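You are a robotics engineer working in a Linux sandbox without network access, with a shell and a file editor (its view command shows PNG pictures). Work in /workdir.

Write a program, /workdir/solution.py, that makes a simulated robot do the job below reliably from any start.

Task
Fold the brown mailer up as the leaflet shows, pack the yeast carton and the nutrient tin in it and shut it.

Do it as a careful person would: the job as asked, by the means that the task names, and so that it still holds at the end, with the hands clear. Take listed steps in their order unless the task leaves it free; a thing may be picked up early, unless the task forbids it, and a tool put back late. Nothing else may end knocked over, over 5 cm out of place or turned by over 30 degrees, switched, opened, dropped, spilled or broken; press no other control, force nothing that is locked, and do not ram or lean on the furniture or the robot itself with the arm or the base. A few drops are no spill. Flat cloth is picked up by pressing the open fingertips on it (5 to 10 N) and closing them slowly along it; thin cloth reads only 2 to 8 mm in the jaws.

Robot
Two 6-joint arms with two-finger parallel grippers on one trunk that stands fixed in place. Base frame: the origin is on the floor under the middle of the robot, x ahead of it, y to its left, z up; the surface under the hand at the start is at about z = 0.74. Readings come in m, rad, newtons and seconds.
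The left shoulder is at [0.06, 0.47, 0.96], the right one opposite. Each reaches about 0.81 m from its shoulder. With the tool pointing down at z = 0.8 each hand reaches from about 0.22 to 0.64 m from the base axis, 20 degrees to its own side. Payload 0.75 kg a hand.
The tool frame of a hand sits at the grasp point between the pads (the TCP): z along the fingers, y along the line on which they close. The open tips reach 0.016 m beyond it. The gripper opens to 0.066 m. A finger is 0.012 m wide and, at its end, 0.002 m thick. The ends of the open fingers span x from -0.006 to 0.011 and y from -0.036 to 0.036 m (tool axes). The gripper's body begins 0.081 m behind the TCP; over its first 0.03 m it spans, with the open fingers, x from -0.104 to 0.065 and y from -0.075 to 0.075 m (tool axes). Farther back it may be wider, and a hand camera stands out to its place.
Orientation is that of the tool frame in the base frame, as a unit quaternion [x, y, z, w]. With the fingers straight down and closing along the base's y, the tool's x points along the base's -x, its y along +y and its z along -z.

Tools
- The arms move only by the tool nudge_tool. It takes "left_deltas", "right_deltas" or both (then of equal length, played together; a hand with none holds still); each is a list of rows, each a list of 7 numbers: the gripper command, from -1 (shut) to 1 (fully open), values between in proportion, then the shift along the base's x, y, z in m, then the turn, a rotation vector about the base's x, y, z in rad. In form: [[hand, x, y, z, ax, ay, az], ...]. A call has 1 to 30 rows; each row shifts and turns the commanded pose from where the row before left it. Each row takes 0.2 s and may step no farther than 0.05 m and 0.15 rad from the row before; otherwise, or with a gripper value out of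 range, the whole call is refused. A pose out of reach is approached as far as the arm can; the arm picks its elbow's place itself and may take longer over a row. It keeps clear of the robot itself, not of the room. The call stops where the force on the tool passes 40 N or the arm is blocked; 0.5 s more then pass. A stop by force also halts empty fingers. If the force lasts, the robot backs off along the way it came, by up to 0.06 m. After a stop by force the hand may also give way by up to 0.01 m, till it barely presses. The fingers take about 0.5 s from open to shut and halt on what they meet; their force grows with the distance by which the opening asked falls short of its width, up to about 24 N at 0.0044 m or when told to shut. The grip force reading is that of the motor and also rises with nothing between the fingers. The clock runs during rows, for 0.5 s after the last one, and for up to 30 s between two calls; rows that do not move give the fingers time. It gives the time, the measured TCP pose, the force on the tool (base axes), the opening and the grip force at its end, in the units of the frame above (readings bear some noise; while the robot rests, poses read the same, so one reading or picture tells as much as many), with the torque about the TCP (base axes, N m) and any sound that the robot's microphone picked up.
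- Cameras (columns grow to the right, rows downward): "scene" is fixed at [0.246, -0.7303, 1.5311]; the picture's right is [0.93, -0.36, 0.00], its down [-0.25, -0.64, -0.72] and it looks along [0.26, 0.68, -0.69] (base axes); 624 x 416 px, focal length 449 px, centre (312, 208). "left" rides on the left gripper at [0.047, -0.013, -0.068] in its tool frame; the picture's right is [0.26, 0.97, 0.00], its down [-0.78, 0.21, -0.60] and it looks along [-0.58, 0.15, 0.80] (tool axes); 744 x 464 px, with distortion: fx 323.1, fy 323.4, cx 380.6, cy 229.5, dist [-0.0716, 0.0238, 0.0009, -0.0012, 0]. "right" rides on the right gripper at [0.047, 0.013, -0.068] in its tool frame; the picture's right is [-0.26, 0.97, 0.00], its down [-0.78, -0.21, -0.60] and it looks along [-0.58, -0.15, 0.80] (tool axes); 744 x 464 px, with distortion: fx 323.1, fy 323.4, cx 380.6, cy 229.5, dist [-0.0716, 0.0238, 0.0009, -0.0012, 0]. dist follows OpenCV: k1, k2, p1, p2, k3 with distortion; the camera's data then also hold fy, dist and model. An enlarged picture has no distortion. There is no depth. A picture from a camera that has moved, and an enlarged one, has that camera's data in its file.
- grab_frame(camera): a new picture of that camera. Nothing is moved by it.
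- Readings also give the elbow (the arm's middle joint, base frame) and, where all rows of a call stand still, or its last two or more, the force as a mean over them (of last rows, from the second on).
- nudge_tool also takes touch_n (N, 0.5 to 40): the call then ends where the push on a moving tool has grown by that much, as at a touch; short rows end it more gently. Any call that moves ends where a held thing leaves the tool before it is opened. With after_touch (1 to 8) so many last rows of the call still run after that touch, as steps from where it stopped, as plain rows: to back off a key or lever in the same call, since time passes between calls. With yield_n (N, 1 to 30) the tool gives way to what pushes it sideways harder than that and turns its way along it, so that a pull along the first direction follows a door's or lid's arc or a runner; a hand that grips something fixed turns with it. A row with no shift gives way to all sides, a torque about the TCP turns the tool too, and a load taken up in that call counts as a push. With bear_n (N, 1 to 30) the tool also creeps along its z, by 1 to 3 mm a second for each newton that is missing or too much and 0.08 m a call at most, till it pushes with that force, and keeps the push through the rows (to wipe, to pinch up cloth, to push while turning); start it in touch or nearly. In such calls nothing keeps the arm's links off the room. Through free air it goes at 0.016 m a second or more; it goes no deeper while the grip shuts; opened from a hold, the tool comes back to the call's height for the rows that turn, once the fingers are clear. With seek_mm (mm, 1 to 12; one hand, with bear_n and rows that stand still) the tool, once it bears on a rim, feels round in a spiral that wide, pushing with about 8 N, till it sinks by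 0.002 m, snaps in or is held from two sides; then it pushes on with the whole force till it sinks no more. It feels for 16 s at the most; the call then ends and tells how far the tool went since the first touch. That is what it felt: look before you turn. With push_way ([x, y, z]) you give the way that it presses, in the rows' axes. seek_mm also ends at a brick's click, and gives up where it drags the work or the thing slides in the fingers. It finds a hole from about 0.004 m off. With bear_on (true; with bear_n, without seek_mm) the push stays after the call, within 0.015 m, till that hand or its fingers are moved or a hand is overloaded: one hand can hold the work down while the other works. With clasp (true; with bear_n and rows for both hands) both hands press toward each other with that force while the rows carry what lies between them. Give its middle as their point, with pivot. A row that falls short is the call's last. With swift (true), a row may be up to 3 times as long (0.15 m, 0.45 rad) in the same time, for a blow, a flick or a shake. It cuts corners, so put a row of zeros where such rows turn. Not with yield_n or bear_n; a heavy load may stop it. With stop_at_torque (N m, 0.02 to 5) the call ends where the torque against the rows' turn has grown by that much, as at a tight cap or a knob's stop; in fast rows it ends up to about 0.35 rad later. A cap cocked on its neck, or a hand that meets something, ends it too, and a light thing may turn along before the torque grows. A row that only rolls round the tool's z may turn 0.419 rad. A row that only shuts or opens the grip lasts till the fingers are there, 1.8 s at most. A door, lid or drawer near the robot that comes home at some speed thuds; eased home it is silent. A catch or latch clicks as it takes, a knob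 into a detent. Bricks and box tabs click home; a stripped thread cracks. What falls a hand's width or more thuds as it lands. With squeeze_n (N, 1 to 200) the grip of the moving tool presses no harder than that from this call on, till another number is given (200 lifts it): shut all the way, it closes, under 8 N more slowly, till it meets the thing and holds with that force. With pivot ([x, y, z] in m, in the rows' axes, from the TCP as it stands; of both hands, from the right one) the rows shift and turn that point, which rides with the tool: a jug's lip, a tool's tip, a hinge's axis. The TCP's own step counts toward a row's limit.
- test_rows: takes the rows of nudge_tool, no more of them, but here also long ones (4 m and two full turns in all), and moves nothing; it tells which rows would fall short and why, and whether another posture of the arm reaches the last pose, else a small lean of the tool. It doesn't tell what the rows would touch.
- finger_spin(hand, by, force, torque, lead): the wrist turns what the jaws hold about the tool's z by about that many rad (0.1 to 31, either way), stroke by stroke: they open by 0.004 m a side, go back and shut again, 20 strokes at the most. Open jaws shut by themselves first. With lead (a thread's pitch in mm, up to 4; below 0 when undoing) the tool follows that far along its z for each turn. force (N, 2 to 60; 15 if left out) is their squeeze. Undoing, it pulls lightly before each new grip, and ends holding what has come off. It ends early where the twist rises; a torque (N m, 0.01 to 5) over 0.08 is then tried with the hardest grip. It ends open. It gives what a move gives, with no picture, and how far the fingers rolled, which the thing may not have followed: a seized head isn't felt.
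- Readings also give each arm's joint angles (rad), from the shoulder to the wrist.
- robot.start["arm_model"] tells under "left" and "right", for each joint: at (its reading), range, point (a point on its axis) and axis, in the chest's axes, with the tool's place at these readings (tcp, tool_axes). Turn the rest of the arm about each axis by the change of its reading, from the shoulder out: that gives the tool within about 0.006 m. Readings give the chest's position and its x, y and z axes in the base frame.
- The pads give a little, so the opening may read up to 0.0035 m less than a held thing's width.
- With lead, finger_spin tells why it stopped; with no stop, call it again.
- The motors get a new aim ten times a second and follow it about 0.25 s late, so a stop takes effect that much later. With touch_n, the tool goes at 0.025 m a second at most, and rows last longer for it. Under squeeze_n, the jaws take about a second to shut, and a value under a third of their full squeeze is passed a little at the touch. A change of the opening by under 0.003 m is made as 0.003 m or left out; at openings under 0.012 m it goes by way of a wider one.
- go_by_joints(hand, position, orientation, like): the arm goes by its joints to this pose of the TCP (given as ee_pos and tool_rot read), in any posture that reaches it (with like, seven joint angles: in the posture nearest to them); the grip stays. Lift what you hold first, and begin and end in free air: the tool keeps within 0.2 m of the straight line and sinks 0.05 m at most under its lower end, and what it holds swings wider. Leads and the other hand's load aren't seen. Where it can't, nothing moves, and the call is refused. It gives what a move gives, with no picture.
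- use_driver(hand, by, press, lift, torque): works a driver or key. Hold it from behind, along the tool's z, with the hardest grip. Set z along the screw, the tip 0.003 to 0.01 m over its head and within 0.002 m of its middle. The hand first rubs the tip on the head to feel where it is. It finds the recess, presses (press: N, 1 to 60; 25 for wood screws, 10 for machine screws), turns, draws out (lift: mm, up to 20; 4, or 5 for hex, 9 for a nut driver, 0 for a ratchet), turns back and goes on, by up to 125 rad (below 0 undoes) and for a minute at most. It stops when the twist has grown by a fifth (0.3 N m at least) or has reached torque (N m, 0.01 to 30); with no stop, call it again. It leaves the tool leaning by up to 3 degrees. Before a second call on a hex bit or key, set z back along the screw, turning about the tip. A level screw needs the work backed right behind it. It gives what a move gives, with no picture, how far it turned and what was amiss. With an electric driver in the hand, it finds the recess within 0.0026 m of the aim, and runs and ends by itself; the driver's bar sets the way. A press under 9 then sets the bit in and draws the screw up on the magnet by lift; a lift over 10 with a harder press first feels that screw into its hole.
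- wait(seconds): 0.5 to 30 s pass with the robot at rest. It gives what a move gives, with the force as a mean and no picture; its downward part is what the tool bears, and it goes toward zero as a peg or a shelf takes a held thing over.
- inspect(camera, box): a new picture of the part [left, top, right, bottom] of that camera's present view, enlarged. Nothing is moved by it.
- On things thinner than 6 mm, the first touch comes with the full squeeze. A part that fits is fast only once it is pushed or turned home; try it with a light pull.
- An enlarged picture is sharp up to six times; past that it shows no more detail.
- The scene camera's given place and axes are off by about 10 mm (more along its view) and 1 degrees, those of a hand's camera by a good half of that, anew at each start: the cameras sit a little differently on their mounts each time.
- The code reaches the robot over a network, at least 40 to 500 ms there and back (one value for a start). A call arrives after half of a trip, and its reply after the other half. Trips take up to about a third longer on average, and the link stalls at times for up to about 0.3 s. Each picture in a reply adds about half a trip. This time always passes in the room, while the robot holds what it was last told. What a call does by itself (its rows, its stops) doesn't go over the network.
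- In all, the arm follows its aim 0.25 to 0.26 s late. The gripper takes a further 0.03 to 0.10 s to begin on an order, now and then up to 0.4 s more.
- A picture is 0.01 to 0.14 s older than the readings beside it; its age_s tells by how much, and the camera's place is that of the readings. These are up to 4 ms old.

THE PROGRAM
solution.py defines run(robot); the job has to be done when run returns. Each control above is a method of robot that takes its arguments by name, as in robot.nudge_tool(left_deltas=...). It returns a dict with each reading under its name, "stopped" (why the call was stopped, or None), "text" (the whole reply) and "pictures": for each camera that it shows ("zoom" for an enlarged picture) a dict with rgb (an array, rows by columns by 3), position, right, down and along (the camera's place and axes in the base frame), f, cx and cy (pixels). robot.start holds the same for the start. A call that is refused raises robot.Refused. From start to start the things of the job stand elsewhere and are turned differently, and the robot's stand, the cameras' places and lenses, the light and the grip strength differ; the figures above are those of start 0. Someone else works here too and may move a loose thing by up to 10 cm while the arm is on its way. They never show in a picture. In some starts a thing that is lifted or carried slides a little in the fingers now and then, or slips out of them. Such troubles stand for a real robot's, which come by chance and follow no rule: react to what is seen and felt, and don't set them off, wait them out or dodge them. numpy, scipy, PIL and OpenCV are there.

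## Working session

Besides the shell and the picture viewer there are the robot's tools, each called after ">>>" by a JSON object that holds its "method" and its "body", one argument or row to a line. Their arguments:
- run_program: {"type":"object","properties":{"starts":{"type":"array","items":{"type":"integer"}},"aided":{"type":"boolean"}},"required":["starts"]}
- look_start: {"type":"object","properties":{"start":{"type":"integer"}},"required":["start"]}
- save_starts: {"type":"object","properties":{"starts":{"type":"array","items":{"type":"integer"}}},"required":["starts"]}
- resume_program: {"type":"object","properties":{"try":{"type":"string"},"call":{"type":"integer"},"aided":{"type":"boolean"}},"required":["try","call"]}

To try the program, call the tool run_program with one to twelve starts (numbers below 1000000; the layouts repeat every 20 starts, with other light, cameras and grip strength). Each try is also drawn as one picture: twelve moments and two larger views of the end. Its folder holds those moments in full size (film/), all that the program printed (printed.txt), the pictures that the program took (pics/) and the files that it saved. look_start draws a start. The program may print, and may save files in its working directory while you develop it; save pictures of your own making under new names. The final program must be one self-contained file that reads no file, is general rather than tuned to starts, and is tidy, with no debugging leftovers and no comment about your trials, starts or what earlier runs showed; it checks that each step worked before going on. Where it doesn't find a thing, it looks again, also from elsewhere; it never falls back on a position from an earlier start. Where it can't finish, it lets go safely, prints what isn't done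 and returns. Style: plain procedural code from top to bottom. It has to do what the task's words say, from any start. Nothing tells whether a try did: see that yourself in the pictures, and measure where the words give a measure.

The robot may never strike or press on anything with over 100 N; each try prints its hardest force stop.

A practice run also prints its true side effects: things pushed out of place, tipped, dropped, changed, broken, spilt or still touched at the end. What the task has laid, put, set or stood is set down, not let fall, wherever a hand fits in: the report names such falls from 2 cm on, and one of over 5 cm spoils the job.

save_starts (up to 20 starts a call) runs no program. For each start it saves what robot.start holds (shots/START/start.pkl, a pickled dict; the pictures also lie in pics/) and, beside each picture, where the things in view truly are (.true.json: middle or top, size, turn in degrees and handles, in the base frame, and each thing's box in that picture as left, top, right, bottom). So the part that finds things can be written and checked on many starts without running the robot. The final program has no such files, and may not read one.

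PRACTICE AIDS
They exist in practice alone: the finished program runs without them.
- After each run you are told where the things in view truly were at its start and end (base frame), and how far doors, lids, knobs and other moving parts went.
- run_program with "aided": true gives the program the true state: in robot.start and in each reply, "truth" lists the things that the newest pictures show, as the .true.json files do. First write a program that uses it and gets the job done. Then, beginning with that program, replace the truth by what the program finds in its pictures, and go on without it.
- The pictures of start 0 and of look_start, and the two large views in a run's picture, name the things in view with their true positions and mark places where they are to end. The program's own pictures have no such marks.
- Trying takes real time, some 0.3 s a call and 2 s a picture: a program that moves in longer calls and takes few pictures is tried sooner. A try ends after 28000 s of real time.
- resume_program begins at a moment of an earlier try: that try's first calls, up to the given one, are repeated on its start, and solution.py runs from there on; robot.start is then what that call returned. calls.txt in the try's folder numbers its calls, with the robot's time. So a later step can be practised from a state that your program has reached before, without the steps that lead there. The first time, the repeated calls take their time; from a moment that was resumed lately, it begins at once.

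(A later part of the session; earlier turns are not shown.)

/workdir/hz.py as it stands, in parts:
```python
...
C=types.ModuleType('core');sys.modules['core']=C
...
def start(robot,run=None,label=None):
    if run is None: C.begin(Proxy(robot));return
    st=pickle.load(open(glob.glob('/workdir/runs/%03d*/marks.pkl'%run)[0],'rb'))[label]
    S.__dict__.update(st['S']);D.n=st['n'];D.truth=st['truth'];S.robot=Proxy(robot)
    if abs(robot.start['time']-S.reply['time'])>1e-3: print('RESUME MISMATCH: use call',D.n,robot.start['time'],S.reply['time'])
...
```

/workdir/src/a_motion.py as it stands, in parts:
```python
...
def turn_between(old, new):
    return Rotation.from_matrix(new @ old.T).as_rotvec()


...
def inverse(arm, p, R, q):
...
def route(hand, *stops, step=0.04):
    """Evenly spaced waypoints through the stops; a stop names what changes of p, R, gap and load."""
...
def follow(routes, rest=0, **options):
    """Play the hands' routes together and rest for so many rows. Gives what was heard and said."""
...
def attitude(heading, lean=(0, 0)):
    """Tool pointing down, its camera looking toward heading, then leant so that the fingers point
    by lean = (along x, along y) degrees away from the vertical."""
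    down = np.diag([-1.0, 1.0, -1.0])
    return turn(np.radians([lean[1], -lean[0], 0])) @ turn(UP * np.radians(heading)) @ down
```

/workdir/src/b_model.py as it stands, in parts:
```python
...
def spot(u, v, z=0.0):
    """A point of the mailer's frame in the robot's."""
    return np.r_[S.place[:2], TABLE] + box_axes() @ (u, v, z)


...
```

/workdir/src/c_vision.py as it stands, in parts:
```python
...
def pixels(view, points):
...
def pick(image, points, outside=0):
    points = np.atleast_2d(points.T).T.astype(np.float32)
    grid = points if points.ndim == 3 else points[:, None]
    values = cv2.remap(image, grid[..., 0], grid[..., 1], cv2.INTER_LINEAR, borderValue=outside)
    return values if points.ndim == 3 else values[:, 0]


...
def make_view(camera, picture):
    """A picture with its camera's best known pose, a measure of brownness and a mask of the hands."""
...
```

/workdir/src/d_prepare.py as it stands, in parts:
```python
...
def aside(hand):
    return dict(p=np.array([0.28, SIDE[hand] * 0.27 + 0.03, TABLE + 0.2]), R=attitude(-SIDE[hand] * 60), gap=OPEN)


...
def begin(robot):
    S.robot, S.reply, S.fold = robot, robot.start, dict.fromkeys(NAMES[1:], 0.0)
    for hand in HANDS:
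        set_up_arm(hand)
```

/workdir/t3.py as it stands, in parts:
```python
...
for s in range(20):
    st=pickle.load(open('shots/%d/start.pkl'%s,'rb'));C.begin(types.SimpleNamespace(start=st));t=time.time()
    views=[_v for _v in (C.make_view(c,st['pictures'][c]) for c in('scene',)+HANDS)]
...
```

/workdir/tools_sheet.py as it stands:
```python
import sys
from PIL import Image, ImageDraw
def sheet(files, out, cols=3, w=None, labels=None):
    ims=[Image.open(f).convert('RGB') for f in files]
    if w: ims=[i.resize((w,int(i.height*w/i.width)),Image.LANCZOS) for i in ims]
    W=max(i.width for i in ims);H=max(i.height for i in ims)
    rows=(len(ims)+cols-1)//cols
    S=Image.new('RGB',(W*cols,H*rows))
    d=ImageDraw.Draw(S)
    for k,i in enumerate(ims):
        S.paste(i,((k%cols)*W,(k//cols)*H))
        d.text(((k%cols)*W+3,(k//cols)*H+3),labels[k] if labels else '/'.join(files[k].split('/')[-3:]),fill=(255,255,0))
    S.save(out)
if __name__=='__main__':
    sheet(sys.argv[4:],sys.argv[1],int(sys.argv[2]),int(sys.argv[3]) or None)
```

```bash
cd /workdir && cat src/b_model.py src/c_vision.py
```

```text
# ---------------------------------------------------------------- the mailer's shape

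BOARD = 0.0029


def arc(u, v, radius, start, end, count):
    return [(u + radius * cos(a), v + radius * sin(a)) for a in np.linspace(start, end, count)]


def die_cut():
    """Each panel's parent, a point of its crease, the way it extends and its outline (given in mm)."""
    def mirrored(half, by):
        return half + [(u * by[0], v * by[1]) for u, v in half[::-1]]

    panels = {"base": (None, (0, 0), (1, 0), mirrored([(-61.5, 93.3), (61.5, 93.3)], (1, -1)))}
    for name, parent, u, half in (
            ("front", "base", -61.5, [(-61.5, 90), (-121.7, 90)] + arc(-121.7, 0, 10.6, 90, 15, 4)),
            ("back", "base", 61.5, [(61.5, 90), (121.7, 90), (121.7, 83.6), (122.8, 83.6)]),
            ("lid", "back", 122.8, [(122.8, 82), (242.4, 82)]),
            ("tuck", "lid", 242.4, [(242.4, 76.9)] + arc(274.5, 56, 20.9, 90, 0, 5))):
        panels[name] = (parent, (u, 0), (np.sign(u), 0), mirrored(half, (1, -1)))
    ear = [(64.4, 90), (64.4, 142.4), (68, 146.4), (103.9, 146.4), (117.6, 121.6), (119.5, 90)]
    wing = [(124.2, 82), (130, 98.9), (143.7, 113.3), (158.2, 123.8), (174.9, 133.1), (216.3, 133.1), (234.2, 82)]
    inner = [(58.4, 161.1), (55.5, 218.7), (43.8, 218.7), (42.2, 221.8), (22.2, 221.8), (20.6, 218.7)]
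    for hand, s in SIDE.items():
        for name, parent, outline in (
                ("front ear", "front", [(-u, v) for u, v in ear]), ("back ear", "back", ear), ("wing", "lid", wing),
                ("outer", "base", mirrored([(61.5, 93.3), (62.6, 99), (62.6, 154.1)], (-1, 1))),
                ("top", hand + " outer", mirrored([(58.4, 154.1), (58.4, 161.1)], (-1, 1))),
                ("inner", hand + " top", mirrored(inner, (-1, 1)))):
            panels[hand + " " + name] = (parent, (0, s * outline[0][1]), (0, s), [(u, s * v) for u, v in outline])
    return {name: SimpleNamespace(parent=parent, crease=np.r_[at, 0] / 1000, way=np.r_[way, 0.0], outline=np.array(outline) / 1000)
            for name, (parent, at, way, outline) in panels.items()}


PANELS = die_cut()
NAMES = list(PANELS)
SLOTS = [np.array([(19.3, 83.8), (45.1, 83.8), (45.1, 88.6), (19.3, 88.6)]) * (a, b) / 1000 for a in (1, -1) for b in (1, -1)]
SHAPES = list(enumerate(panel.outline for panel in PANELS.values()))


def chart_cell(points):
    return np.clip(np.round((points[..., :2] + (0.13, 0.23)) * 4000), 0, (1759, 1839)).astype(np.int32)


def draw_chart():
    """The flat blank as a raster of panel numbers."""
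    chart = np.full((1840, 1760), -1, np.int16)
    for number, outline in SHAPES + [(-1, slot) for slot in SLOTS]:
        cv2.fillPoly(chart, [chart_cell(outline)], number)
    return chart


CHART = draw_chart()


def panel_at(points):
    cell = chart_cell(points)
    return CHART[cell[..., 1], cell[..., 0]]


def sample_edges():
    """Points along the cut edges, with their panel, their direction and their outward normal."""
    rows = []
    for number, outline in SHAPES + [(0, slot) for slot in SLOTS]:
        for a, b in zip(outline, np.roll(outline, -1, 0)):
            length = np.linalg.norm(b - a)
            count, along = round(length / 0.003), (b - a) / length
            for point in a + np.outer((np.arange(count) + 0.5) / max(count, 1), b - a):
                for out in (along[::-1] * (1, -1), along[::-1] * (-1, 1)):
                    if panel_at(point + 0.0007 * out) < 0:
                        rows.append(np.r_[point, 0, along, 0, out, 0, number])
    rows = np.array(rows)
    return SimpleNamespace(at=rows[:, :3], along=rows[:, 3:6], out=rows[:, 6:9], panel=rows[:, 9].astype(int))


EDGES = sample_edges()


def box_axes(place=None):
    return turn(UP * (S.place if place is None else place)[2])


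def spot(u, v, z=0.0):
    """A point of the mailer's frame in the robot's."""
    return np.r_[S.place[:2], TABLE] + box_axes() @ (u, v, z)


def panel_poses(place, fold):
    """For each panel, the rotation and shift that take it from the flat blank to where it is."""
    poses = {"base": (box_axes(place), np.r_[place[:2], TABLE + BOARD / 2])}
    for name in NAMES[1:]:
        panel = PANELS[name]
        R, t = poses[panel.parent]
        bend = turn(np.radians(fold[name]) * np.array([panel.way[1], -panel.way[0], 0]))
        poses[name] = (R @ bend, t + R @ (panel.crease - bend @ panel.crease))
    return np.array([R for R, _ in poses.values()]), np.array([t for _, t in poses.values()])


def cast(origin, rays, poses):
    """The first panel that each ray meets (-1 for none), and how far away."""
    first, nearest = np.full(len(rays), -1), np.full(len(rays), 9.0)
    for number, (R, t) in enumerate(zip(*poses)):
        o, d = (origin - t) @ R, rays @ R
        far = (np.sign(o[2]) * BOARD / 2 - o[2]) / (d[:, 2] + 1e-12)
        hit = (panel_at(o + d * far[:, None]) == number) & (far > 0) & (far < nearest)
        first[hit], nearest[hit] = number, far[hit]
    return first, nearest


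# ---------------------------------------------------------------- seeing

def box_corners(x, y, z):
    return np.array([(a, b, c) for a in x for b in y for c in z], float)


def hand_hulls(gap):
    """Convex pieces of a hand, measured from the middle between its fingertips: two fingers, then the body."""
    fingers = [np.vstack([box_corners((-wide, wide), (s * gap / 2, s * (gap / 2 + thick)), (z,))
                          for z, wide, thick in ((0, 0.006, 0.003), (-0.066, 0.03, 0.028), (-0.097, 0.035, 0.045))])
               for s in (1, -1)]
    return fingers + [box_corners((-0.104, 0.065), (-0.075, 0.075), (-0.097, -0.16)),
                      box_corners((-0.05, 0.05), (-0.05, 0.05), (-0.16, -0.25))]


def pixels(view, points):
    x, y, z = np.moveaxis((points - view.origin) @ view.axes, -1, 0)
    x, y = x / np.maximum(z, 1e-3), y / np.maximum(z, 1e-3)
    r = np.minimum(x * x + y * y, 2.5)
    k1, k2, p1, p2, _ = view.dist
    gain = 1 + k1 * r + k2 * r * r
    bent = np.stack([x * gain + 2 * p1 * x * y + p2 * (r + 2 * x * x), y * gain + 2 * p2 * x * y + p1 * (r + 2 * y * y)], -1)
    return np.where(z[..., None] > 0.01, bent * view.K.diagonal()[:2] + view.K[:2, 2], -999)


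def rays_through(view, points):
    flat = cv2.undistortPointsIter(points.reshape(-1, 1, 2).astype(float), view.K, view.dist, None, None, (3, 12, 1e-6))
    return np.c_[flat[:, 0], np.ones(len(flat))] @ view.axes.T


def pick(image, points, outside=0):
    points = np.atleast_2d(points.T).T.astype(np.float32)
    grid = points if points.ndim == 3 else points[:, None]
    values = cv2.remap(image, grid[..., 0], grid[..., 1], cv2.INTER_LINEAR, borderValue=outside)
    return values if points.ndim == 3 else values[:, 0]


def camera_pose(view, offset, mount):
    p, R, _ = forward(S.arm[view.camera], view.q + offset)
    return p + R @ (view.seat + mount[:3]), R @ turn(mount[3:]) @ view.seat_axes


def make_view(camera, picture):
    """A picture with its camera's best known pose, a measure of brownness and a mask of the hands."""
    rgb = picture["rgb"].astype(np.float32)
    warmth = np.clip(rgb[..., 0] - rgb[..., 2], 0, None)
    view = SimpleNamespace(
        camera=camera, rgb=rgb, origin=np.array(picture["position"]), dist=np.array(picture.get("dist", np.zeros(5))),
        axes=Rotation.from_matrix(np.c_[picture["right"], picture["down"], picture["along"]]).as_matrix(),
        K=np.array([[picture["f"], 0, picture["cx"]], [0, picture.get("fy", picture["f"]), picture["cy"]], [0, 0, 1]]),
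        brown=np.minimum(rgb[..., 0], 20 + 5 * warmth), hidden=np.zeros(rgb.shape[:2], np.uint8))
    if camera in HANDS:
        p, R = read_pose(camera)
        view.q, view.seat, view.seat_axes = motors(camera), (view.origin - p) @ R, R.T @ view.axes
        view.origin, view.axes = camera_pose(view, S.arm[camera].offset, S.arm[camera].mount)
    for hand in HANDS:
        p, R = true_pose(hand)
        for hull in hand_hulls(S.reply[hand + "_finger_gap"])[:2 if hand == camera else 4]:
            cloud = np.vstack([hull[:, None] * share + hull * (1 - share) for share in (0.25, 0.5)]).reshape(-1, 3)
            corners = pixels(view, cloud @ R.T + p)
            corners = corners[corners[:, 0] != -999]
            if len(corners):
                outline = cv2.convexHull(np.clip(corners, -4000, 4000).astype(np.int32))
                cv2.fillConvexPoly(view.hidden, outline, 1)
                cv2.polylines(view.hidden, [outline], True, 1, 14)
    return view


def look(camera):
    return make_view(camera, S.robot.grab_frame(camera=camera)["pictures"][camera])


def is_card(rgb):
    r, g, b = np.moveaxis(rgb, -1, 0)
    return (r > 45) & (r - b > 0.17 * r) & (g > 0.6 * r) & (g < 1.04 * r) & (g > b)


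def edge_points(poses, origin, which):
    """Edge samples on the faces that look toward origin, with their directions and outward normals."""
    R, t = poses[0][EDGES.panel[which]], poses[1][EDGES.panel[which]]
    at, along, out = (np.einsum("nij,nj->ni", R, part[which]) for part in (EDGES.at, EDGES.along, EDGES.out))
    facing = np.sign(np.sum((origin - at - t) * R[:, :, 2], 1))
    return at + t + R[:, :, 2] * facing[:, None] * BOARD / 2, along, out


def match_edges(view, poses, reach):
    """Find the card's rim in the picture, within reach pixels of where it should show against the table."""
    at, along, out = edge_points(poses, view.origin, slice(None))
    p = pixels(view, at)
    which = np.flatnonzero(pick(view.hidden, p, outside=1) == 0)
    if not len(which):
        return SimpleNamespace(which=which, at=p[:0], normal=p[:0], sought=0)
    p, tangent = p[which], pixels(view, at[which] + 1e-4 * along[which]) - p[which]
    tangent /= np.linalg.norm(tangent, axis=1)[:, None] + 1e-12
    normal = tangent[:, ::-1] * (1, -1)
    normal *= np.sign(np.sum(normal * (pixels(view, at[which] + 1e-4 * out[which]) - p), 1))[:, None]
    free = cast(view.origin, rays_through(view, p - 2 * normal), poses)[0] == EDGES.panel[which]
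    free &= cast(view.origin, rays_through(view, p + 3 * normal), poses)[0] < 0
    steps = np.arange(-reach - 2, reach + 2.1, 0.5)
    line = p[:, None] + normal[:, None] * steps[:, None]
    profile = sum(pick(view.brown, line + tangent[:, None] * aside) for aside in (-1.5, 0, 1.5)) / 3
    drop = (profile[:, :-4] - profile[:, 4:]) * (pick(view.hidden, line[:, 2:-2], outside=1) == 0)
    best = np.clip(np.argmax(drop * (1 - 0.3 * (steps[2:-2] / reach) ** 2), 1), 1, drop.shape[1] - 2)
    a, b, c = (drop[np.arange(len(best)), best + k] for k in (-1, 0, 1))
    shift = steps[best + 2] - 0.35 + 0.5 * np.clip(0.5 * (a - c) / np.minimum(a - 2 * b + c, -1e-6), -1, 1)
    found = free & (b > 12)
    return SimpleNamespace(which=which[found], at=(p + normal * shift[:, None])[found], normal=normal[found], sought=free.sum())


def fit_mailer(views, place, fold, loose, slack, reaches):
    """Fit the mailer's place and the loose folds to the views. loose gives each fold's doubt in degrees, slack
    that of the place and of the cameras' positions and axes. The views keep their fitted poses."""
    names = list(loose)
    doubt = np.r_[slack[0], slack[0], 6 * slack[0], [loose[name] for name in names], np.tile(np.repeat(slack[1:], 3), len(views))]
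    given = [(view.origin, view.axes) for view in views]

    def apply(x):
        for view, (origin, axes), change in zip(views, given, x[3 + len(names):].reshape(-1, 6)):
            view.origin, view.axes = origin + change[:3], turn(change[3:]) @ axes
        return place + x[:3], {**fold, **{name: fold[name] + change for name, change in zip(names, x[3:])}}

    def misses(x):
        poses = panel_poses(*apply(x * doubt))
        return np.concatenate([np.sum((pixels(view, edge_points(poses, view.origin, m.which)[0]) - m.at) * m.normal, 1)
                               for view, m in zip(views, matches)])

    x = np.zeros(len(doubt))
    for reach in reaches:
        poses = panel_poses(*apply(x * doubt))
        matches = [match_edges(view, poses, reach) for view in views]
        miss = misses(x)
        J = np.array([(misses(x + 1e-3 * unit) - miss) / 1e-3 for unit in np.eye(len(x))]).T
        step = np.zeros(len(x))
        for width in (0.7, 0.5, 0.3, 0.2):
            weight = 0.25 / (1 + ((miss + J @ step) / (reach * width)) ** 2) ** 2
            step = -np.linalg.solve(J.T @ (J * weight[:, None]) + np.eye(len(x)), J.T @ (weight * miss) + x)
        x = x + step
    near = np.abs(misses(x)) < 1.2
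    hits = np.bincount(EDGES.panel[np.concatenate([m.which for m in matches])[near]], minlength=len(NAMES))
    place, fold = apply(x * doubt)
    return SimpleNamespace(place=place, fold=fold, hits=dict(zip(NAMES, hits)), count=near.sum(),
                           share=near.sum() / max(1, sum(m.sought for m in matches)))


def find_blank(views):
    """Search the table for the flat blank's shape."""
    cell = 0.004
    x, y = np.meshgrid(np.arange(-0.2, 0.9, cell), np.arange(-0.7, 0.7, cell), indexing="ij")
    votes = np.zeros(x.shape, np.float32)
    for view in views:
        p = pixels(view, np.stack([x, y, np.full(x.shape, TABLE)], -1))
        trust = 1 if view.camera in HANDS else 0.3
        votes += trust * np.where(is_card(pick(view.rgb, p)), 1, -0.5) * (pick(view.hidden, p, outside=1) == 0)
    around = np.stack(np.meshgrid(*[np.arange(-80, 81) * cell] * 2, 0, indexing="ij"), -1)[:, :, 0]
    best = (-np.inf, None)
    for yaw in np.radians(np.arange(-90, 91, 3)):
        shape = (panel_at(around @ turn(UP * yaw)) >= 0).astype(np.float32)
        score = cv2.matchTemplate(votes, 1.5 * shape - 0.5 * cv2.dilate(shape, np.ones((11, 11))), cv2.TM_CCORR)
        i, j = np.unravel_index(score.argmax(), score.shape)
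        if score[i, j] > best[0]:
            best = (score[i, j], np.array([x[i + 80, 0], y[0, j + 80], yaw]))
    return best[1]


def calibrate(views):
    """From views of the flat blank, find each arm's joint offsets, each camera's seat and the blank's place."""
    seen = []
    for view in views:
        fit = fit_mailer([view], S.place, S.fold, {}, (1e-6, 0.02, 0.1), (40, 30, 20, 12, 8, 5, 3, 3))
        if fit.count > 120 and fit.share > 0.75:
            seen.append(view)
    if min(sum(view.camera == hand for view in seen) for hand in HANDS) < 4:
        return False
    doubt = np.r_[np.tile(np.r_[0.012, 0.008, 0.008, 0.03, 0.015, 0.02, [0.004] * 3, [0.008] * 3], 2), 0.02, 0.02, 0.05]
    middle = spot(0, 0)

    def misses(x):
        y, parts = x * doubt, [0.4 * x]
        for view in seen:
            own = y[12 * HANDS.index(view.camera):]
            origin, axes = camera_pose(view, own[:6], own[6:12])
            moved = turn(UP * y[26])
            error = turn_between(moved @ view.axes, axes)
            shift = origin - (middle + moved @ (view.origin - middle) + (y[24], y[25], 0))
            parts += [1000 * (shift + np.cross(error, 0.13 * axes[:, 2])), 100 * error]
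        return np.concatenate(parts)

    y = least_squares(misses, np.zeros(27), loss="soft_l1").x * doubt
    for hand, own in zip(HANDS, y[:24].reshape(2, 12)):
        arm = S.arm[hand]
        arm.offset, arm.mount = own[:6], own[6:]
        arm.goal = dict(arm.goal, **dict(zip("pR", forward(arm, arm.q + arm.offset))))
    S.place = S.place + y[24:]
    return True
```

```bash
cd /workdir && cat src/d_prepare.py src/e_fold.py hz.py solution.py
```

```text
# ---------------------------------------------------------------- getting ready

WORK_PLACE = np.array([0.32, 0.035, 0.0])


def grip_pose(heading, lean=(0, 0)):
    """An attitude given in the mailer's frame."""
    return box_axes() @ attitude(heading, lean)


def pressing(force, arm=(0, 0, 0)):
    """The load of pushing down with so many newtons at the end of arm, counted from between the fingertips."""
    return np.r_[-force * UP, np.cross(arm, -force * UP)]


def aside(hand):
    return dict(p=np.array([0.28, SIDE[hand] * 0.27 + 0.03, TABLE + 0.2]), R=attitude(-SIDE[hand] * 60), gap=OPEN)


def locate_blank():
    follow({hand: route(hand, aside(hand)) for hand in HANDS}, rest=2)
    views = [look(camera) for camera in ("scene",) + HANDS]
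    S.place = find_blank(views)
    fit = fit_mailer(views[1:], S.place, S.fold, {}, (0.02, 0.006, 0.03), (30, 20, 12, 8, 5, 3))
    S.place = fit.place
    return fit.count > 150 and fit.share > 0.6


def slide_blank():
    """Press the blank with both hands and slide it to where both reach all of it."""
    start = S.place
    holds = {hand: turn(-UP * start[2] / 2) @ (-0.02, SIDE[hand] * 0.1, BOARD) for hand in HANDS}
    follow({hand: route(hand, dict(p=spot(*holds[hand]) + 0.05 * UP, R=attitude(0, (0, -SIDE[hand] * 8)), gap=0),
                        dict(p=spot(*holds[hand]) + 0.015 * UP)) for hand in HANDS}, rest=2)
    settle(*HANDS, within=0.003)
    stops = {hand: [dict(p=spot(*holds[hand]), step=0.004), dict(load=pressing(6))] for hand in HANDS}
    count = int(max(np.linalg.norm(WORK_PLACE[:2] - start[:2]) / 0.006, abs(start[2]) / 0.04)) + 1
    for share in np.arange(1, count + 1) / count:
        S.place = start + (WORK_PLACE - start) * share
        for hand in HANDS:
            way = spot(*holds[hand]) - stops[hand][0]["p"]
            drag = np.r_[3 * way / (np.linalg.norm(way) + 0.005), 0, 0, 0]
            stops[hand].append(dict(p=spot(*holds[hand]), load=pressing(6) + drag))
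    follow({hand: route(hand, *stops[hand]) for hand in HANDS}, rest=2)
    follow({hand: route(hand, dict(load=NO_LOAD), dict(p=spot(*holds[hand]) + 0.05 * UP, step=0.015)) for hand in HANDS})


# Fingertip place (u, v, z), heading and lean of the left hand for each calibration view; the right hand mirrors them.
SURVEY = (((-0.05, 0.16, 0.13), -45, (0, 0)), ((-0.06, 0.13, 0.07), 0, (-15, -25)), ((0.04, 0.19, 0.08), -90, (25, 10)),
          ((0.12, 0.13, 0.10), -150, (10, -10)), ((0.05, 0.13, 0.07), -100, (-15, -25)), ((0.0, 0.2, 0.07), -70, (5, -40)))


def survey():
    views = []
    for (u, v, z), heading, lean in SURVEY:
        follow({hand: route(hand, dict(p=spot(u, s * v, z), R=grip_pose(s * heading, (lean[0], s * lean[1])), gap=OPEN))
                for hand, s in SIDE.items()}, rest=4)
        views += [look(hand) for hand in HANDS]
    return views


def begin(robot):
    S.robot, S.reply, S.fold = robot, robot.start, dict.fromkeys(NAMES[1:], 0.0)
    for hand in HANDS:
        set_up_arm(hand)


# ---------------------------------------------------------------- folding

def lever_up(hand, crease, way, length, heading, top=45, force=8, pinch=0.003):
    """Start a flat panel: one finger presses inside its crease, the other takes its cut edge, and the hand tips over."""
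    way = np.r_[way, 0.0]
    heel = np.r_[crease, BOARD] + way * (length + 0.003 - OPEN)

    def posed(angle, gap=None):
        toe = np.r_[crease, BOARD / 2] + length * (way * cos(angle) + UP * sin(angle)) + 0.0012 * (way * sin(angle) - UP * cos(angle))
        span = toe - heel - 0.002 * sin(angle) * UP
        tilt = np.degrees(np.arctan2(span[2], span @ way))
        width = np.linalg.norm(span)
        half = box_axes() @ span / width * (gap or width) / 2
        return dict(p=spot(*heel) + 0.002 * sin(angle) * UP + half, R=grip_pose(heading, tilt * way[:2]), gap=gap or width - pinch, load=pressing(force, -half))

    flat = posed(0, OPEN)
    arrive(hand, dict(flat, p=flat["p"] + 0.04 * UP, load=NO_LOAD), dict(p=flat["p"] + 0.008 * UP, step=0.012))
    move(hand, dict(p=flat["p"], step=0.003), flat)
    rep('down', hand)
    move(hand, posed(0), rest=2)
    rep('shut', hand)
    for a in (15, 30, top):
        move(hand, *[posed(angle) for angle in np.arange(a - 10, a + 1, 5)], rest=12 if a == top else 0)
        S.robot.grab_frame(camera=hand)
        rep(a, hand)
    move(hand, dict(load=NO_LOAD), dict(p=S.arm[hand].goal["p"] + 0.07 * UP, gap=OPEN, step=0.015))
"""dev harness: loads src/*.py as one module, counts calls, keeps truth, snapshots state at marks"""
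import glob, pickle, copy, types, sys, numpy as np, cv2, time
np.set_printoptions(precision=1,suppress=True,linewidth=170)
C=types.ModuleType('core');sys.modules['core']=C
for f in sorted(glob.glob('/workdir/src/*.py')): exec(compile(open(f).read(),f,'exec'),C.__dict__)
globals().update({k:v for k,v in C.__dict__.items() if not k.startswith('__')})
D=types.SimpleNamespace(n=0,truth={},seen=[],marks={},views=[],log=[])
class Proxy:
    def __init__(s,r): s.r=r;s.start=r.start;s.Refused=r.Refused;upd(r.start)
    def __getattr__(s,k):
        def f(**kw):
            r=getattr(s.r,k)(**kw);D.n+=1;upd(r)
            if r.get('stopped'): print('STOP #%d'%D.n,r['stopped'][:120])
            for l in r['text'].split('\n'):
                if any(w in l.lower() for w in('sound','click','thud','short','heard')): print('TXT #%d'%D.n,l[:160])
            if k=='nudge_tool': D.log.append((D.n,{h:dict(goal=a.goal,told=a.told,sag=a.sag,way=a.way,q=a.q) for h,a in S.arm.items()},{k:v for k,v in r.items() if k not in('pictures','truth','text')}))
            return r
        return f
def upd(r):
    if r.get('truth'):
        for t in r['truth']: D.truth[t['name'].replace('brown mailer ','')]=t
        D.seen=[t['name'].replace('brown mailer ','') for t in r['truth']]
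_mv=C.make_view
def _make_view(camera,picture):
    v=_mv(camera,picture);D.views.append((D.n,camera,picture,dict(S.reply,pictures=None,truth=None),copy.deepcopy((S.arm,S.place,S.fold)),copy.deepcopy(D.truth),list(D.seen)));return v
C.make_view=_make_view
def start(robot,run=None,label=None):
    if run is None: C.begin(Proxy(robot));return
    st=pickle.load(open(glob.glob('/workdir/runs/%03d*/marks.pkl'%run)[0],'rb'))[label]
    S.__dict__.update(st['S']);D.n=st['n'];D.truth=st['truth'];S.robot=Proxy(robot)
    if abs(robot.start['time']-S.reply['time'])>1e-3: print('RESUME MISMATCH: use call',D.n,robot.start['time'],S.reply['time'])
def mark(label):
    st={k:v for k,v in S.__dict__.items() if k!='robot'};st['reply']={k:v for k,v in S.reply.items() if k not in('pictures','truth')}
    D.marks[label]=copy.deepcopy(dict(S=st,n=D.n,truth=D.truth));print('MARK',label,'#%d'%D.n,'t=%d'%S.reply['time']);save()
def save():
    pickle.dump(D.marks,open('marks.pkl','wb'));pickle.dump(D.views,open('views.pkl','wb'));pickle.dump(D.log,open('log.pkl','wb'))
SHORT={'front wall':'F','back wall':'B','lid':'Lid','tuck flap':'Tk'}
def angs(T=None,seen=None):
    T=T or D.truth;o=['%s=%.0f'%(SHORT.get(n,''.join(w[0] for w in n.split()[:3])),T[n]['now']) for n in (seen or D.seen) if abs(T[n].get('now',0))>0.9]
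    m=T.get('brown mailer')
    return ' '.join(sorted(o))+(' @%d,%d,%d'%(m['centre'][0]*1000,m['centre'][1]*1000,m['yaw']+90)+(' tilt%s'%m['tilt'] if m['tilt'] else '') if m else '')
def local(p): return (p-spot(0,0))@box_axes()
def rep(tag,*hs):
    print(tag,'#%d'%D.n,*[h[0]+str((local(true_pose(h)[0])*1000).round().astype(int)).replace('  ',' ')+'g%.0f/%.0f'%(S.reply[h+'_finger_gap']*1000,S.reply[h+'_finger_force']) for h in hs],angs())
def peek(u=0,v=0,z=0.04,w=200):
    "scene zoom round a point of the mailer's frame"
    if not hasattr(S,'scene'):
        p=S.robot.grab_frame(camera='scene')['pictures']['scene'];S.scene={k:v for k,v in p.items() if k!='rgb'}
    p=S.scene;d=spot(u,v,z)-p['position'];c=np.array([d@p['right'],d@p['down']])*p['f']/(d@p['along'])+[p['cx'],p['cy']];h=w*2/3
    l=np.clip(c[0]-w/2,0,624-w);t=np.clip(c[1]-h/2,0,416-h);S.robot.inspect(camera='scene',box=[int(l),int(t),int(l+w),int(t+h)])
def overlay(view,place=None,fold=None,reach=3):
    im=view.rgb[...,::-1].astype('u1').copy();poses=panel_poses(S.place if place is None else place,fold or S.fold)
    im[view.hidden>0,0]=110
    for p in pixels(view,edge_points(poses,view.origin,slice(None))[0]): cv2.circle(im,(int(p[0]*16),int(p[1]*16)),14,(0,0,255),-1,cv2.LINE_AA,4)
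    for p in match_edges(view,poses,reach).at: cv2.circle(im,(int(p[0]*16),int(p[1]*16)),14,(0,255,0),-1,cv2.LINE_AA,4)
    return im
def load_views(run):
    "yields (n, view, truth, seen) with S set as it was"
    for n,camera,picture,reply,(arm,place,fold),T,seen in pickle.load(open(glob.glob('/workdir/runs/%03d*/views.pkl'%run)[0] if isinstance(run,int) else run+'/views.pkl','rb')):
        S.reply,S.arm,S.place,S.fold=reply,arm,place,fold
        yield n,_mv(camera,picture),T,seen
def sheet(ims,cols=3,w=500,out='/workdir/v/s1.png'):
    ims=[cv2.resize(i,(w,int(w*0.624)),interpolation=cv2.INTER_AREA) for i in ims];ims+=[ims[0]*0]*(-len(ims)%cols)
    cv2.imwrite(out,np.vstack([np.hstack(ims[i:i+cols]) for i in range(0,len(ims),cols)]))
C.rep=rep;C.peek=peek;C.mark=mark;C.D=D;C.angs=angs;C.local=local
import sys; sys.path.insert(0,'/workdir')
from hz import *
def run(robot):
    start(robot,19,'cal')
    follow({h:route(h,aside(h)) for h in HANDS})
    for h,cr,way,L,hd in (('left',(-0.0615,0.105),(-1,0),0.057,-90),('left',(0,0.1611),(0,1),0.0576,0),('right',(0,-0.1611),(0,-1),0.0576,0),('right',(0.0615,-0.105),(1,0),0.057,90)):
        lever_up(h,cr,way,L,hd)
        move(h,aside(h),rest=2);v=look(h);rep('free')
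        loose={n:10 for n in ('front','back','left inner','right inner')}
        for n,t in (('front','front wall'),('back','back wall'),('left inner','left inner wall'),('right inner','right inner wall')): S.fold[n]=D.truth[t]['now']
        f=fit_mailer([v],S.place,S.fold,loose,(0.005,0.0007,0.003),(12,8,5,3,3));S.place,S.fold=f.place,f.fold;print(S.place*[1000,1000,57.3],[round(S.fold[n],1) for n in loose],f.count,f.share)
    mark('lifted')
```

```bash
cd /workdir && ls v runs runs/020_start11 runs/020_start11/pics | head -120; cat sh.sh; cat lg.py; cat runs/020_start11/printed.txt | head -60
```

```text
runs:
002_start6
003_start15
004_start15
005_start15
006_start15
007_start8
008_start8
009_start8
010_start8
011_start8
012_start8
013_start8
014_start8
015_start8
016_start8
017_start15
017_start9
018_start11
019_start11
020_start11

runs/020_start11:
calls.txt
film
film.png
log.pkl
marks.pkl
pics
printed.txt
solution.py
views.pkl

runs/020_start11/pics:
065_right.json
065_right.png
077_left.json
077_left.png
080_left.json
080_left.png
082_left.json
082_left.png
086_left.json
086_left.png
097_left.json
097_left.png
099_left.json
099_left.png
102_left.json
102_left.png
105_left.json
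105_left.png
111_right.json
111_right.png
113_right.json
113_right.png
116_right.json
116_right.png
120_right.json
120_right.png
128_right.json
128_right.png
130_right.json
130_right.png
132_right.json
132_right.png
136_right.json
136_right.png

v:
rect.png
s1.png
#!/bin/bash
# sh.sh cols width [pattern] [run]
d=${4:-$(ls -d runs/* | tail -1)}
python3 tools_sheet.py v/s1.png $1 $2 $(ls $d/pics/*.png | grep -v '/000_' | grep -E "${3:-.}")
import sys;from hz import *
run,a,b=map(int,sys.argv[1:4]);hs=[h for h in HANDS if len(sys.argv)<5 or h[0] in sys.argv[4]]
d=glob.glob('runs/%03d*'%run)[0];st=list(pickle.load(open(d+'/marks.pkl','rb')).values())[-1];S.__dict__.update(st['S'])
for n,A,r in pickle.load(open(d+'/log.pkl','rb')):
    if a<=n<=b:
        S.reply=r
        for h in hs:
            g=A[h]['goal'];p,R=true_pose(h)
            print(n,h[0],'goal',(local(g['p'])*1000).round().astype(int),'err',(p-g['p'])@box_axes()*1000,np.degrees(turn_between(g['R'],R)@box_axes()),'dq',((motors(h)-A[h]['q'])*1000).round().astype(int),'q',motors(h),'F',np.round(r[h+'_force']).astype(int),'g%.0f/%.0f'%(r[h+'_finger_gap']*1000,r[h+'_finger_force']))
RESUME MISMATCH: use call 52 78.8 78.3
TXT #54 left hand out of reach, approached as far as the arm can: row 6 (row 6: the arm would meet the robot's body; short by 0.013 m and 0.035 rad)
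TXT #56 left hand out of reach, approached as far as the arm can: row 1 (row 1: the arm would meet the robot's body; short by 0.006 m and 0.0 rad)
TXT #57 left hand out of reach, approached as far as the arm can: row 1 (row 1: the arm would meet the robot's body; short by 0.01 m and 0.017 rad)
TXT #58 left hand out of reach, approached as far as the arm can: row 1 (row 1: the arm would meet the robot's body; short by 0.006 m and 0.0 rad)
TXT #59 left hand out of reach, approached as far as the arm can: row 4 (row 4: the arm would meet the robot's body; short by 0.005 m and 0.017 rad)
down #59 l[-83 104 51]g66/0  @323,30,4
shut #60 l[-79 98 53]g60/0  @323,30,4
15 #62 l[-75 100 58]g60/0  @323,30,4
30 #64 l[-68 102 62]g60/0  @323,30,4
45 #66 l[-61 105 63]g57/0  @323,30,4
free #69  @323,30,4
[323.2  28.    3.7] [np.float64(0.8), np.float64(0.0), np.float64(-0.8), np.float64(0.0)] 449 1.0
down #75 l[ -4 205 30]g64/0  @323,30,4
shut #76 l[ -4 204 28]g60/0  @323,30,4
15 #78 l[ -7 201 31]g60/0  @323,30,4
30 #80 l[ -8 195 32]g60/0  @323,30,4
45 #82 l[ -9 191 31]g57/0  @323,30,4
free #85  @323,30,4
[323.1  28.2   3.7] [np.float64(0.7), np.float64(0.0), np.float64(-0.7), np.float64(0.0)] 437 1.0
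down #87 r[  1 -189  1]g65/0  @323,30,4
shut #88 r[  2 -188  1]g62/5  @323,29,4
15 #90 r[  1 -187  9]g62/5 riw=9 rwt=5 @323,29,4
30 #92 r[  2 -185  16]g62/7 riw=20 rwt=8 @323,29,4
45 #94 r[  1 -180  22]g60/9 riw=39 rwt=3 @323,30,4
free #97 riw=17 @323,33,4
[323.9  30.8   3.5] [np.float64(0.3), np.float64(-0.0), np.float64(0.0), np.float64(16.9)] 412 1.0
down #101 r[ 89 -104  1]g66/0 riw=17 @323,33,4
shut #102 r[ 88 -103  1]g64/7 riw=17 @323,33,4
15 #104 r[ 85 -104  8]g60/0 riw=17 @323,33,4
30 #106 r[ 83 -104  15]g59/0 riw=17 @323,33,4
45 #108 r[ 77 -104  20]g54/0 riw=17 @323,33,4
free #111 riw=17 @323,32,4
[324.3  30.3   3.7] [np.float64(0.0), np.float64(-0.0), np.float64(0.0), np.float64(17.0)] 411 1.0
MARK lifted #111 t=168
```

View /workdir/start0/pics/000_scene.png

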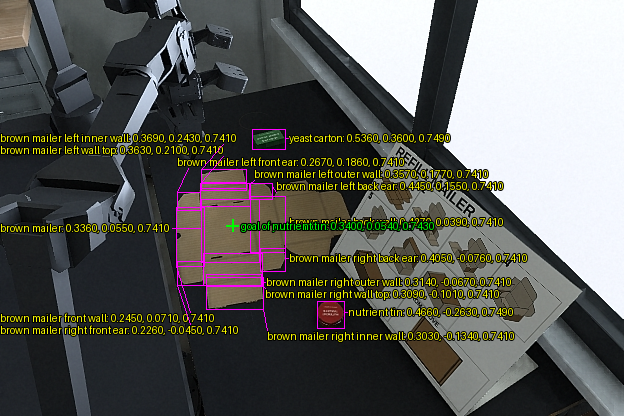

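```bash
cd /workdir && cat > solution.py <<'E'
import sys,re; sys.path.insert(0,'/workdir')
from hz import *
def probe(robot,h,poses):
    p0,R0=S.arm[h].told;rows=[]
    for p,R in poses:
        rows.append([-1.0]+list(p-R@TIP-p0+R0@TIP)+list(turn_between(R0,R)));p0,R0=p,R
    return robot.test_rows(**{h+'_deltas':rows})['text']
def run(robot):
    start(robot,19,'cal')
    follow({h:route(h,aside(h)) for h in HANDS})
    first=True
    for hd,lean in ((-90,(0,0)),(0,(0,0)),(-180,(0,0)),(-180,(15,0)),(-90,(15,0)),(-90,(30,0)),(0,(20,0)),(-90,(0,-25)),(-135,(0,0))):
        out=[]
        for y,z in ((0.14,0),(0.0,0),(0.14,0.05),(0.25,0)):
            xs=np.arange(0.38,0.15,-0.01)
            t=probe(robot,'left',[(np.array([0.38,0.2,0.9]),attitude(hd/2-30))]+[(np.array([x,y,TABLE+z]),attitude(hd,lean)) for x in xs])
            if first: print(t[:900]);first=False
            m=re.findall(r'row (\d+)[^;]*?(body|other|limit|reach|itself)',t)
            out.append((y,z,'%.2f %s'%(xs[max(int(m[0][0])-2,0)],m[0][1]) if m else 'ok'))
        print(hd,lean,out)
E
```

```text
(no output)
```

>>> {"method": "resume_program", "body": {
  "try": "runs/019_start11",
  "call": 52,
  "aided": true
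}}

```text
start 11: the program ran to its end; ended at 89 s after 37 calls; force stops 0; side effects: none; picture: runs/021_start11/film.png
truly, at the start (base frame, m): brown mailer middle [0.368, 0.081, 0.741], turned -47.0 degrees; yeast carton middle [0.334, 0.341, 0.749], turned -50.0 degrees; brown mailer inside top [0.371, 0.084, 0.743], turned -47.0 degrees; nutrient tin middle [0.303, -0.418, 0.749], turned 170.0 degrees; brown mailer left back ear middle [0.354, 0.229, 0.741], turned to 0.0 degrees (shut 90.0, open 0.0); brown mailer back wall middle [0.436, 0.144, 0.741], turned to -0.0 degrees (shut 90.0, open 0.0); brown mailer left outer wall middle [0.283, 0.171, 0.741], turned to 0.0 degrees (shut 90.0, open 0.0); brown mailer left wall top middle [0.26, 0.196, 0.741], turned to 0.0 degrees (shut 90.0, open 0.0); brown mailer left lid wing middle [0.43, 0.283, 0.741], turned to 0.0 degrees (shut 90.0, open 0.0); brown mailer lid middle [0.501, 0.206, 0.741], turned to -0.0 degrees (shut 90.0, open 0.0); brown mailer left inner wall middle [0.237, 0.22, 0.741], turned to 0.0 degrees (shut 90.0, open 0.0); brown mailer left front ear middle [0.222, 0.104, 0.741], turned to -0.0 degrees (shut 90.0, open 0.0); brown mailer front wall middle [0.302, 0.018, 0.741], turned to 0.0 degrees (shut 90.0, open 0.0); brown mailer right back ear middle [0.515, 0.058, 0.741], turned to 0.0 degrees (shut 90.0, open 0.0); brown mailer tuck flap middle [0.564, 0.265, 0.741], turned to -0.0 degrees (shut 90.0, open 0.0); brown mailer right lid wing middle [0.574, 0.131, 0.741], turned to 0.0 degrees (shut 90.0, open 0.0)
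truly, at the end (base frame, m): brown mailer middle [0.323, 0.03, 0.742], turned -86.0 degrees; yeast carton middle [0.334, 0.341, 0.749], turned -50.0 degrees; brown mailer inside top [0.327, 0.03, 0.743], turned -86.0 degrees; nutrient tin middle [0.303, -0.418, 0.749], turned 170.0 degrees; brown mailer left inner wall middle [0.309, 0.221, 0.742], turned to 0.0 degrees (shut 90.0, open 0.0); brown mailer right inner wall middle [0.336, -0.16, 0.742], turned to 0.0 degrees (shut 90.0, open 0.0); brown mailer left wall top middle [0.312, 0.188, 0.742], turned to 0.0 degrees (shut 90.0, open 0.0); brown mailer right wall top middle [0.334, -0.127, 0.742], turned to 0.0 degrees (shut 90.0, open 0.0); brown mailer left outer wall middle [0.314, 0.154, 0.741], turned to -0.0 degrees (shut 90.0, open 0.0); brown mailer right front ear middle [0.241, -0.093, 0.742], turned to 0.0 degrees (shut 90.0, open 0.0); brown mailer right outer wall middle [0.331, -0.093, 0.741], turned to -0.0 degrees (shut 90.0, open 0.0); brown mailer left front ear middle [0.224, 0.141, 0.742], turned to 0.0 degrees (shut 90.0, open 0.0); brown mailer left back ear middle [0.405, 0.154, 0.742], turned to 0.0 degrees (shut 90.0, open 0.0); brown mailer right back ear middle [0.421, -0.08, 0.742], turned to 0.0 degrees (shut 90.0, open 0.0); brown mailer front wall middle [0.231, 0.024, 0.742], turned to 0.0 degrees (shut 90.0, open 0.0); brown mailer left lid wing middle [0.498, 0.148, 0.742], turned to 0.0 degrees (shut 90.0, open 0.0)
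truly, parts that move: brown mailer left back ear turns from 90 (shut) to 0 (open) degrees: 0 at the start, 0 to 0 on the way, 0 at the end; brown mailer back wall turns from 90 (shut) to 0 (open) degrees: -0 at the start, -0 to -0 on the way, -0 at the end; brown mailer left outer wall turns from 90 (shut) to 0 (open) degrees: 0 at the start, 0 to 0 on the way, -0 at the end; brown mailer left wall top turns from 90 (shut) to 0 (open) degrees: 0 at the start, 0 to 0 on the way, 0 at the end; brown mailer left lid wing turns from 90 (shut) to 0 (open) degrees: 0 at the start, 0 to 0 on the way, 0 at the end; brown mailer lid turns from 90 (shut) to 0 (open) degrees: -0 at the start, -0 to -0 on the way, -0 at the end; brown mailer left inner wall turns from 90 (shut) to 0 (open) degrees: 0 at the start, 0 to 0 on the way, 0 at the end; brown mailer left front ear turns from 90 (shut) to 0 (open) degrees: -0 at the start, -0 to -0 on the way, 0 at the end
RESUME MISMATCH: use call 52 78.8 78.3
left hand would fall short: row 16, 17, 18, 19, 20, 21, 22, 23, 24 (row 16: the arm would meet the robot's body; short by 0.013 m and 0.0 rad; no clear posture reaches the last pose from here)
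-90 (0, 0) [(0.14, 0, '0.24 body'), (0.0, 0, '0.25 body'), (0.14, 0.05, '0.22 body'), (0.25, 0, '0.24 body')]
0 (0, 0) [(0.14, 0, '0.23 body'), (0.0, 0, '0.23 body'), (0.14, 0.05, '0.19 body'), (0.25, 0, '0.23 body')]
-180 (0, 0) [(0.14, 0, '0.20 body'), (0.0, 0, '0.20 body'), (0.14, 0.05, '0.19 body'), (0.25, 0, '0.20 body')]
-180 (15, 0) [(0.14, 0, '0.31 body'), (0.0, 0, '0.31 body'), (0.14, 0.05, '0.20 body'), (0.25, 0, '0.31 body')]
-90 (15, 0) [(0.14, 0, '0.27 body'), (0.0, 0, '0.27 body'), (0.14, 0.05, '0.24 body'), (0.25, 0, '0.27 body')]
-90 (30, 0) [(0.14, 0, '0.29 body'), (0.0, 0, '0.29 body'), (0.14, 0.05, '0.28 body'), (0.25, 0, '0.29 body')]
0 (20, 0) [(0.14, 0, '0.26 body'), (0.0, 0, '0.26 body'), (0.14, 0.05, '0.21 body'), (0.25, 0, '0.26 body')]
-90 (0, -25) [(0.14, 0, '0.24 body'), (0.0, 0, '0.24 body'), (0.14, 0.05, '0.23 body'), (0.25, 0, '0.24 body')]
-135 (0, 0) [(0.14, 0, '0.23 body'), (0.0, 0, '0.23 body'), (0.14, 0.05, '0.22 body'), (0.25, 0, '0.23 body')]
```

```bash
cd /workdir
python3 - <<'E'
from hz import *
import json
st=pickle.load(open('runs/019_start11/marks.pkl','rb'))['cal'];S.__dict__.update(st['S'])
np.set_printoptions(precision=2)
for h in HANDS:
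    a=S.arm[h];print(h,a.limits.T,a.offset*1000)
for h,s in SIDE.items():
  a=S.arm[h]
  for hd in (0,-90,-180,90):
    try: print(h,s*hd,inverse(a,np.array([0.36,s*0.1,0.76]),attitude(s*hd),np.array([0.9,0.3,1.2,0,1.5,0.9+np.radians(hd)*0])))
    except Exception as e: print(h,hd,e)
for n in range(20):
    T={}
    for f in glob.glob('shots/%d/pics/*.true.json'%n):
        d=json.load(open(f));d=d if isinstance(d,list) else d.get('things',d)
        for t in d: T[t['name']]=t
    g=lambda k:(np.array(T[k]['centre'][:2])*1000).round().astype(int).tolist()+[int(T[k]['yaw'])] if k in T else None
    print(n,g('brown mailer'),g('yeast carton'),g('nutrient tin'),[k for k in T if 'mailer' not in k and k not in('yeast carton','nutrient tin')])
E
```

```text
left [[-3.05 -1.82  0.03 -3.05 -1.83 -3.05]
 [ 3.05  1.22  3.11  3.05  2.2   3.05]] [ -9.47   0.42  -1.79  45.15 -14.32   7.51]
right [[-3.05 -1.82  0.03 -3.05 -1.83 -3.05]
 [ 3.05  1.22  3.11  3.05  2.2   3.05]] [-21.12  -1.76   3.49  34.89   9.18 -16.29]
left 0 [0.89 0.68 1.53 0.   0.93 0.89]
left -90 [ 0.89  0.68  1.53 -0.    0.93 -0.68]
left -180 [ 0.89  0.68  1.53 -0.    0.93  4.03]
left 90 [0.89 0.68 1.53 0.   0.93 2.46]
right 0 [0.89 0.68 1.53 0.   0.93 0.89]
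right 90 [ 0.89  0.68  1.53 -0.    0.93 -0.68]
right 180 [ 0.89  0.68  1.53 -0.    0.93  4.03]
right -90 [0.89 0.68 1.53 0.   0.93 2.46]
0 [336, 55, -100] [536, 360, -179] [466, -263, 156] []
1 [279, -92, -114] [313, 242, 77] [228, -406, 31] []
2 [333, -48, -52] [574, 276, -111] [333, -323, 21] []
3 [274, 115, -101] [348, 427, 105] [296, -227, -146] []
4 [342, 4, -65] [375, 361, -29] [360, -313, 98] []
5 [332, 95, -88] [532, 331, -99] [427, -234, 111] []
6 [327, -86, -90] [403, 198, 10] [498, -334, -38] []
7 [268, 21, -63] [405, 316, 141] [317, -276, 7] []
8 [305, -81, -76] [403, 320, -151] [398, -376, -137] []
9 [287, 46, -92] [367, 333, -162] [390, -392, 67] []
10 [269, 1, -89] [428, 313, -61] [350, -369, -141] []
11 [368, 81, -47] [334, 341, -50] [303, -418, 170] []
12 [354, 100, -75] [458, 348, -28] [407, -218, 122] []
13 [277, -53, -82] [363, 313, 116] [371, -415, -22] []
14 [334, -14, -128] [358, 333, -114] [465, -308, -55] []
15 [300, 35, -92] [483, 268, -31] [393, -273, 162] []
16 [328, -85, -74] [287, 336, -42] [215, -342, -116] []
17 [288, 29, -72] [343, 436, 56] [469, -165, -50] []
18 [313, -33, -60] [396, 275, 107] [278, -319, -65] []
19 [284, -24, -83] [320, 316, -159] [445, -204, 13] []
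```

```bash
cd /workdir && cat > t4.py <<'E'
from hz import *
ims=[]
for n in range(20):
    st=pickle.load(open('shots/%d/start.pkl'%n,'rb'))
    class R: start=st
    C.begin(R);v=C.make_view('scene',st['pictures']['scene'])
    x,y=np.meshgrid(np.arange(0.8,0.1,-0.0028),np.arange(0.3,-0.55,-0.0028),indexing='ij')
    im=pick(v.rgb,pixels(v,np.stack([x,y,x*0+TABLE],-1)))[...,::-1].clip(0,255).astype('u1').copy()
    S.place=np.array([0.36,0.04,0])
    for p in EDGES.at:
        q=spot(*p);cv2.circle(im,(int((0.3-q[1])/0.0028),int((0.8-q[0])/0.0028)),0,(0,255,255),-1)
    cv2.putText(im,str(n),(3,15),0,0.5,(0,0,255),2);ims.append(im)
cv2.imwrite('v/s1.png',np.vstack([np.hstack(ims[i:i+5]) for i in range(0,20,5)]))
E
python3 t4.py
```

```text
(no output)
```

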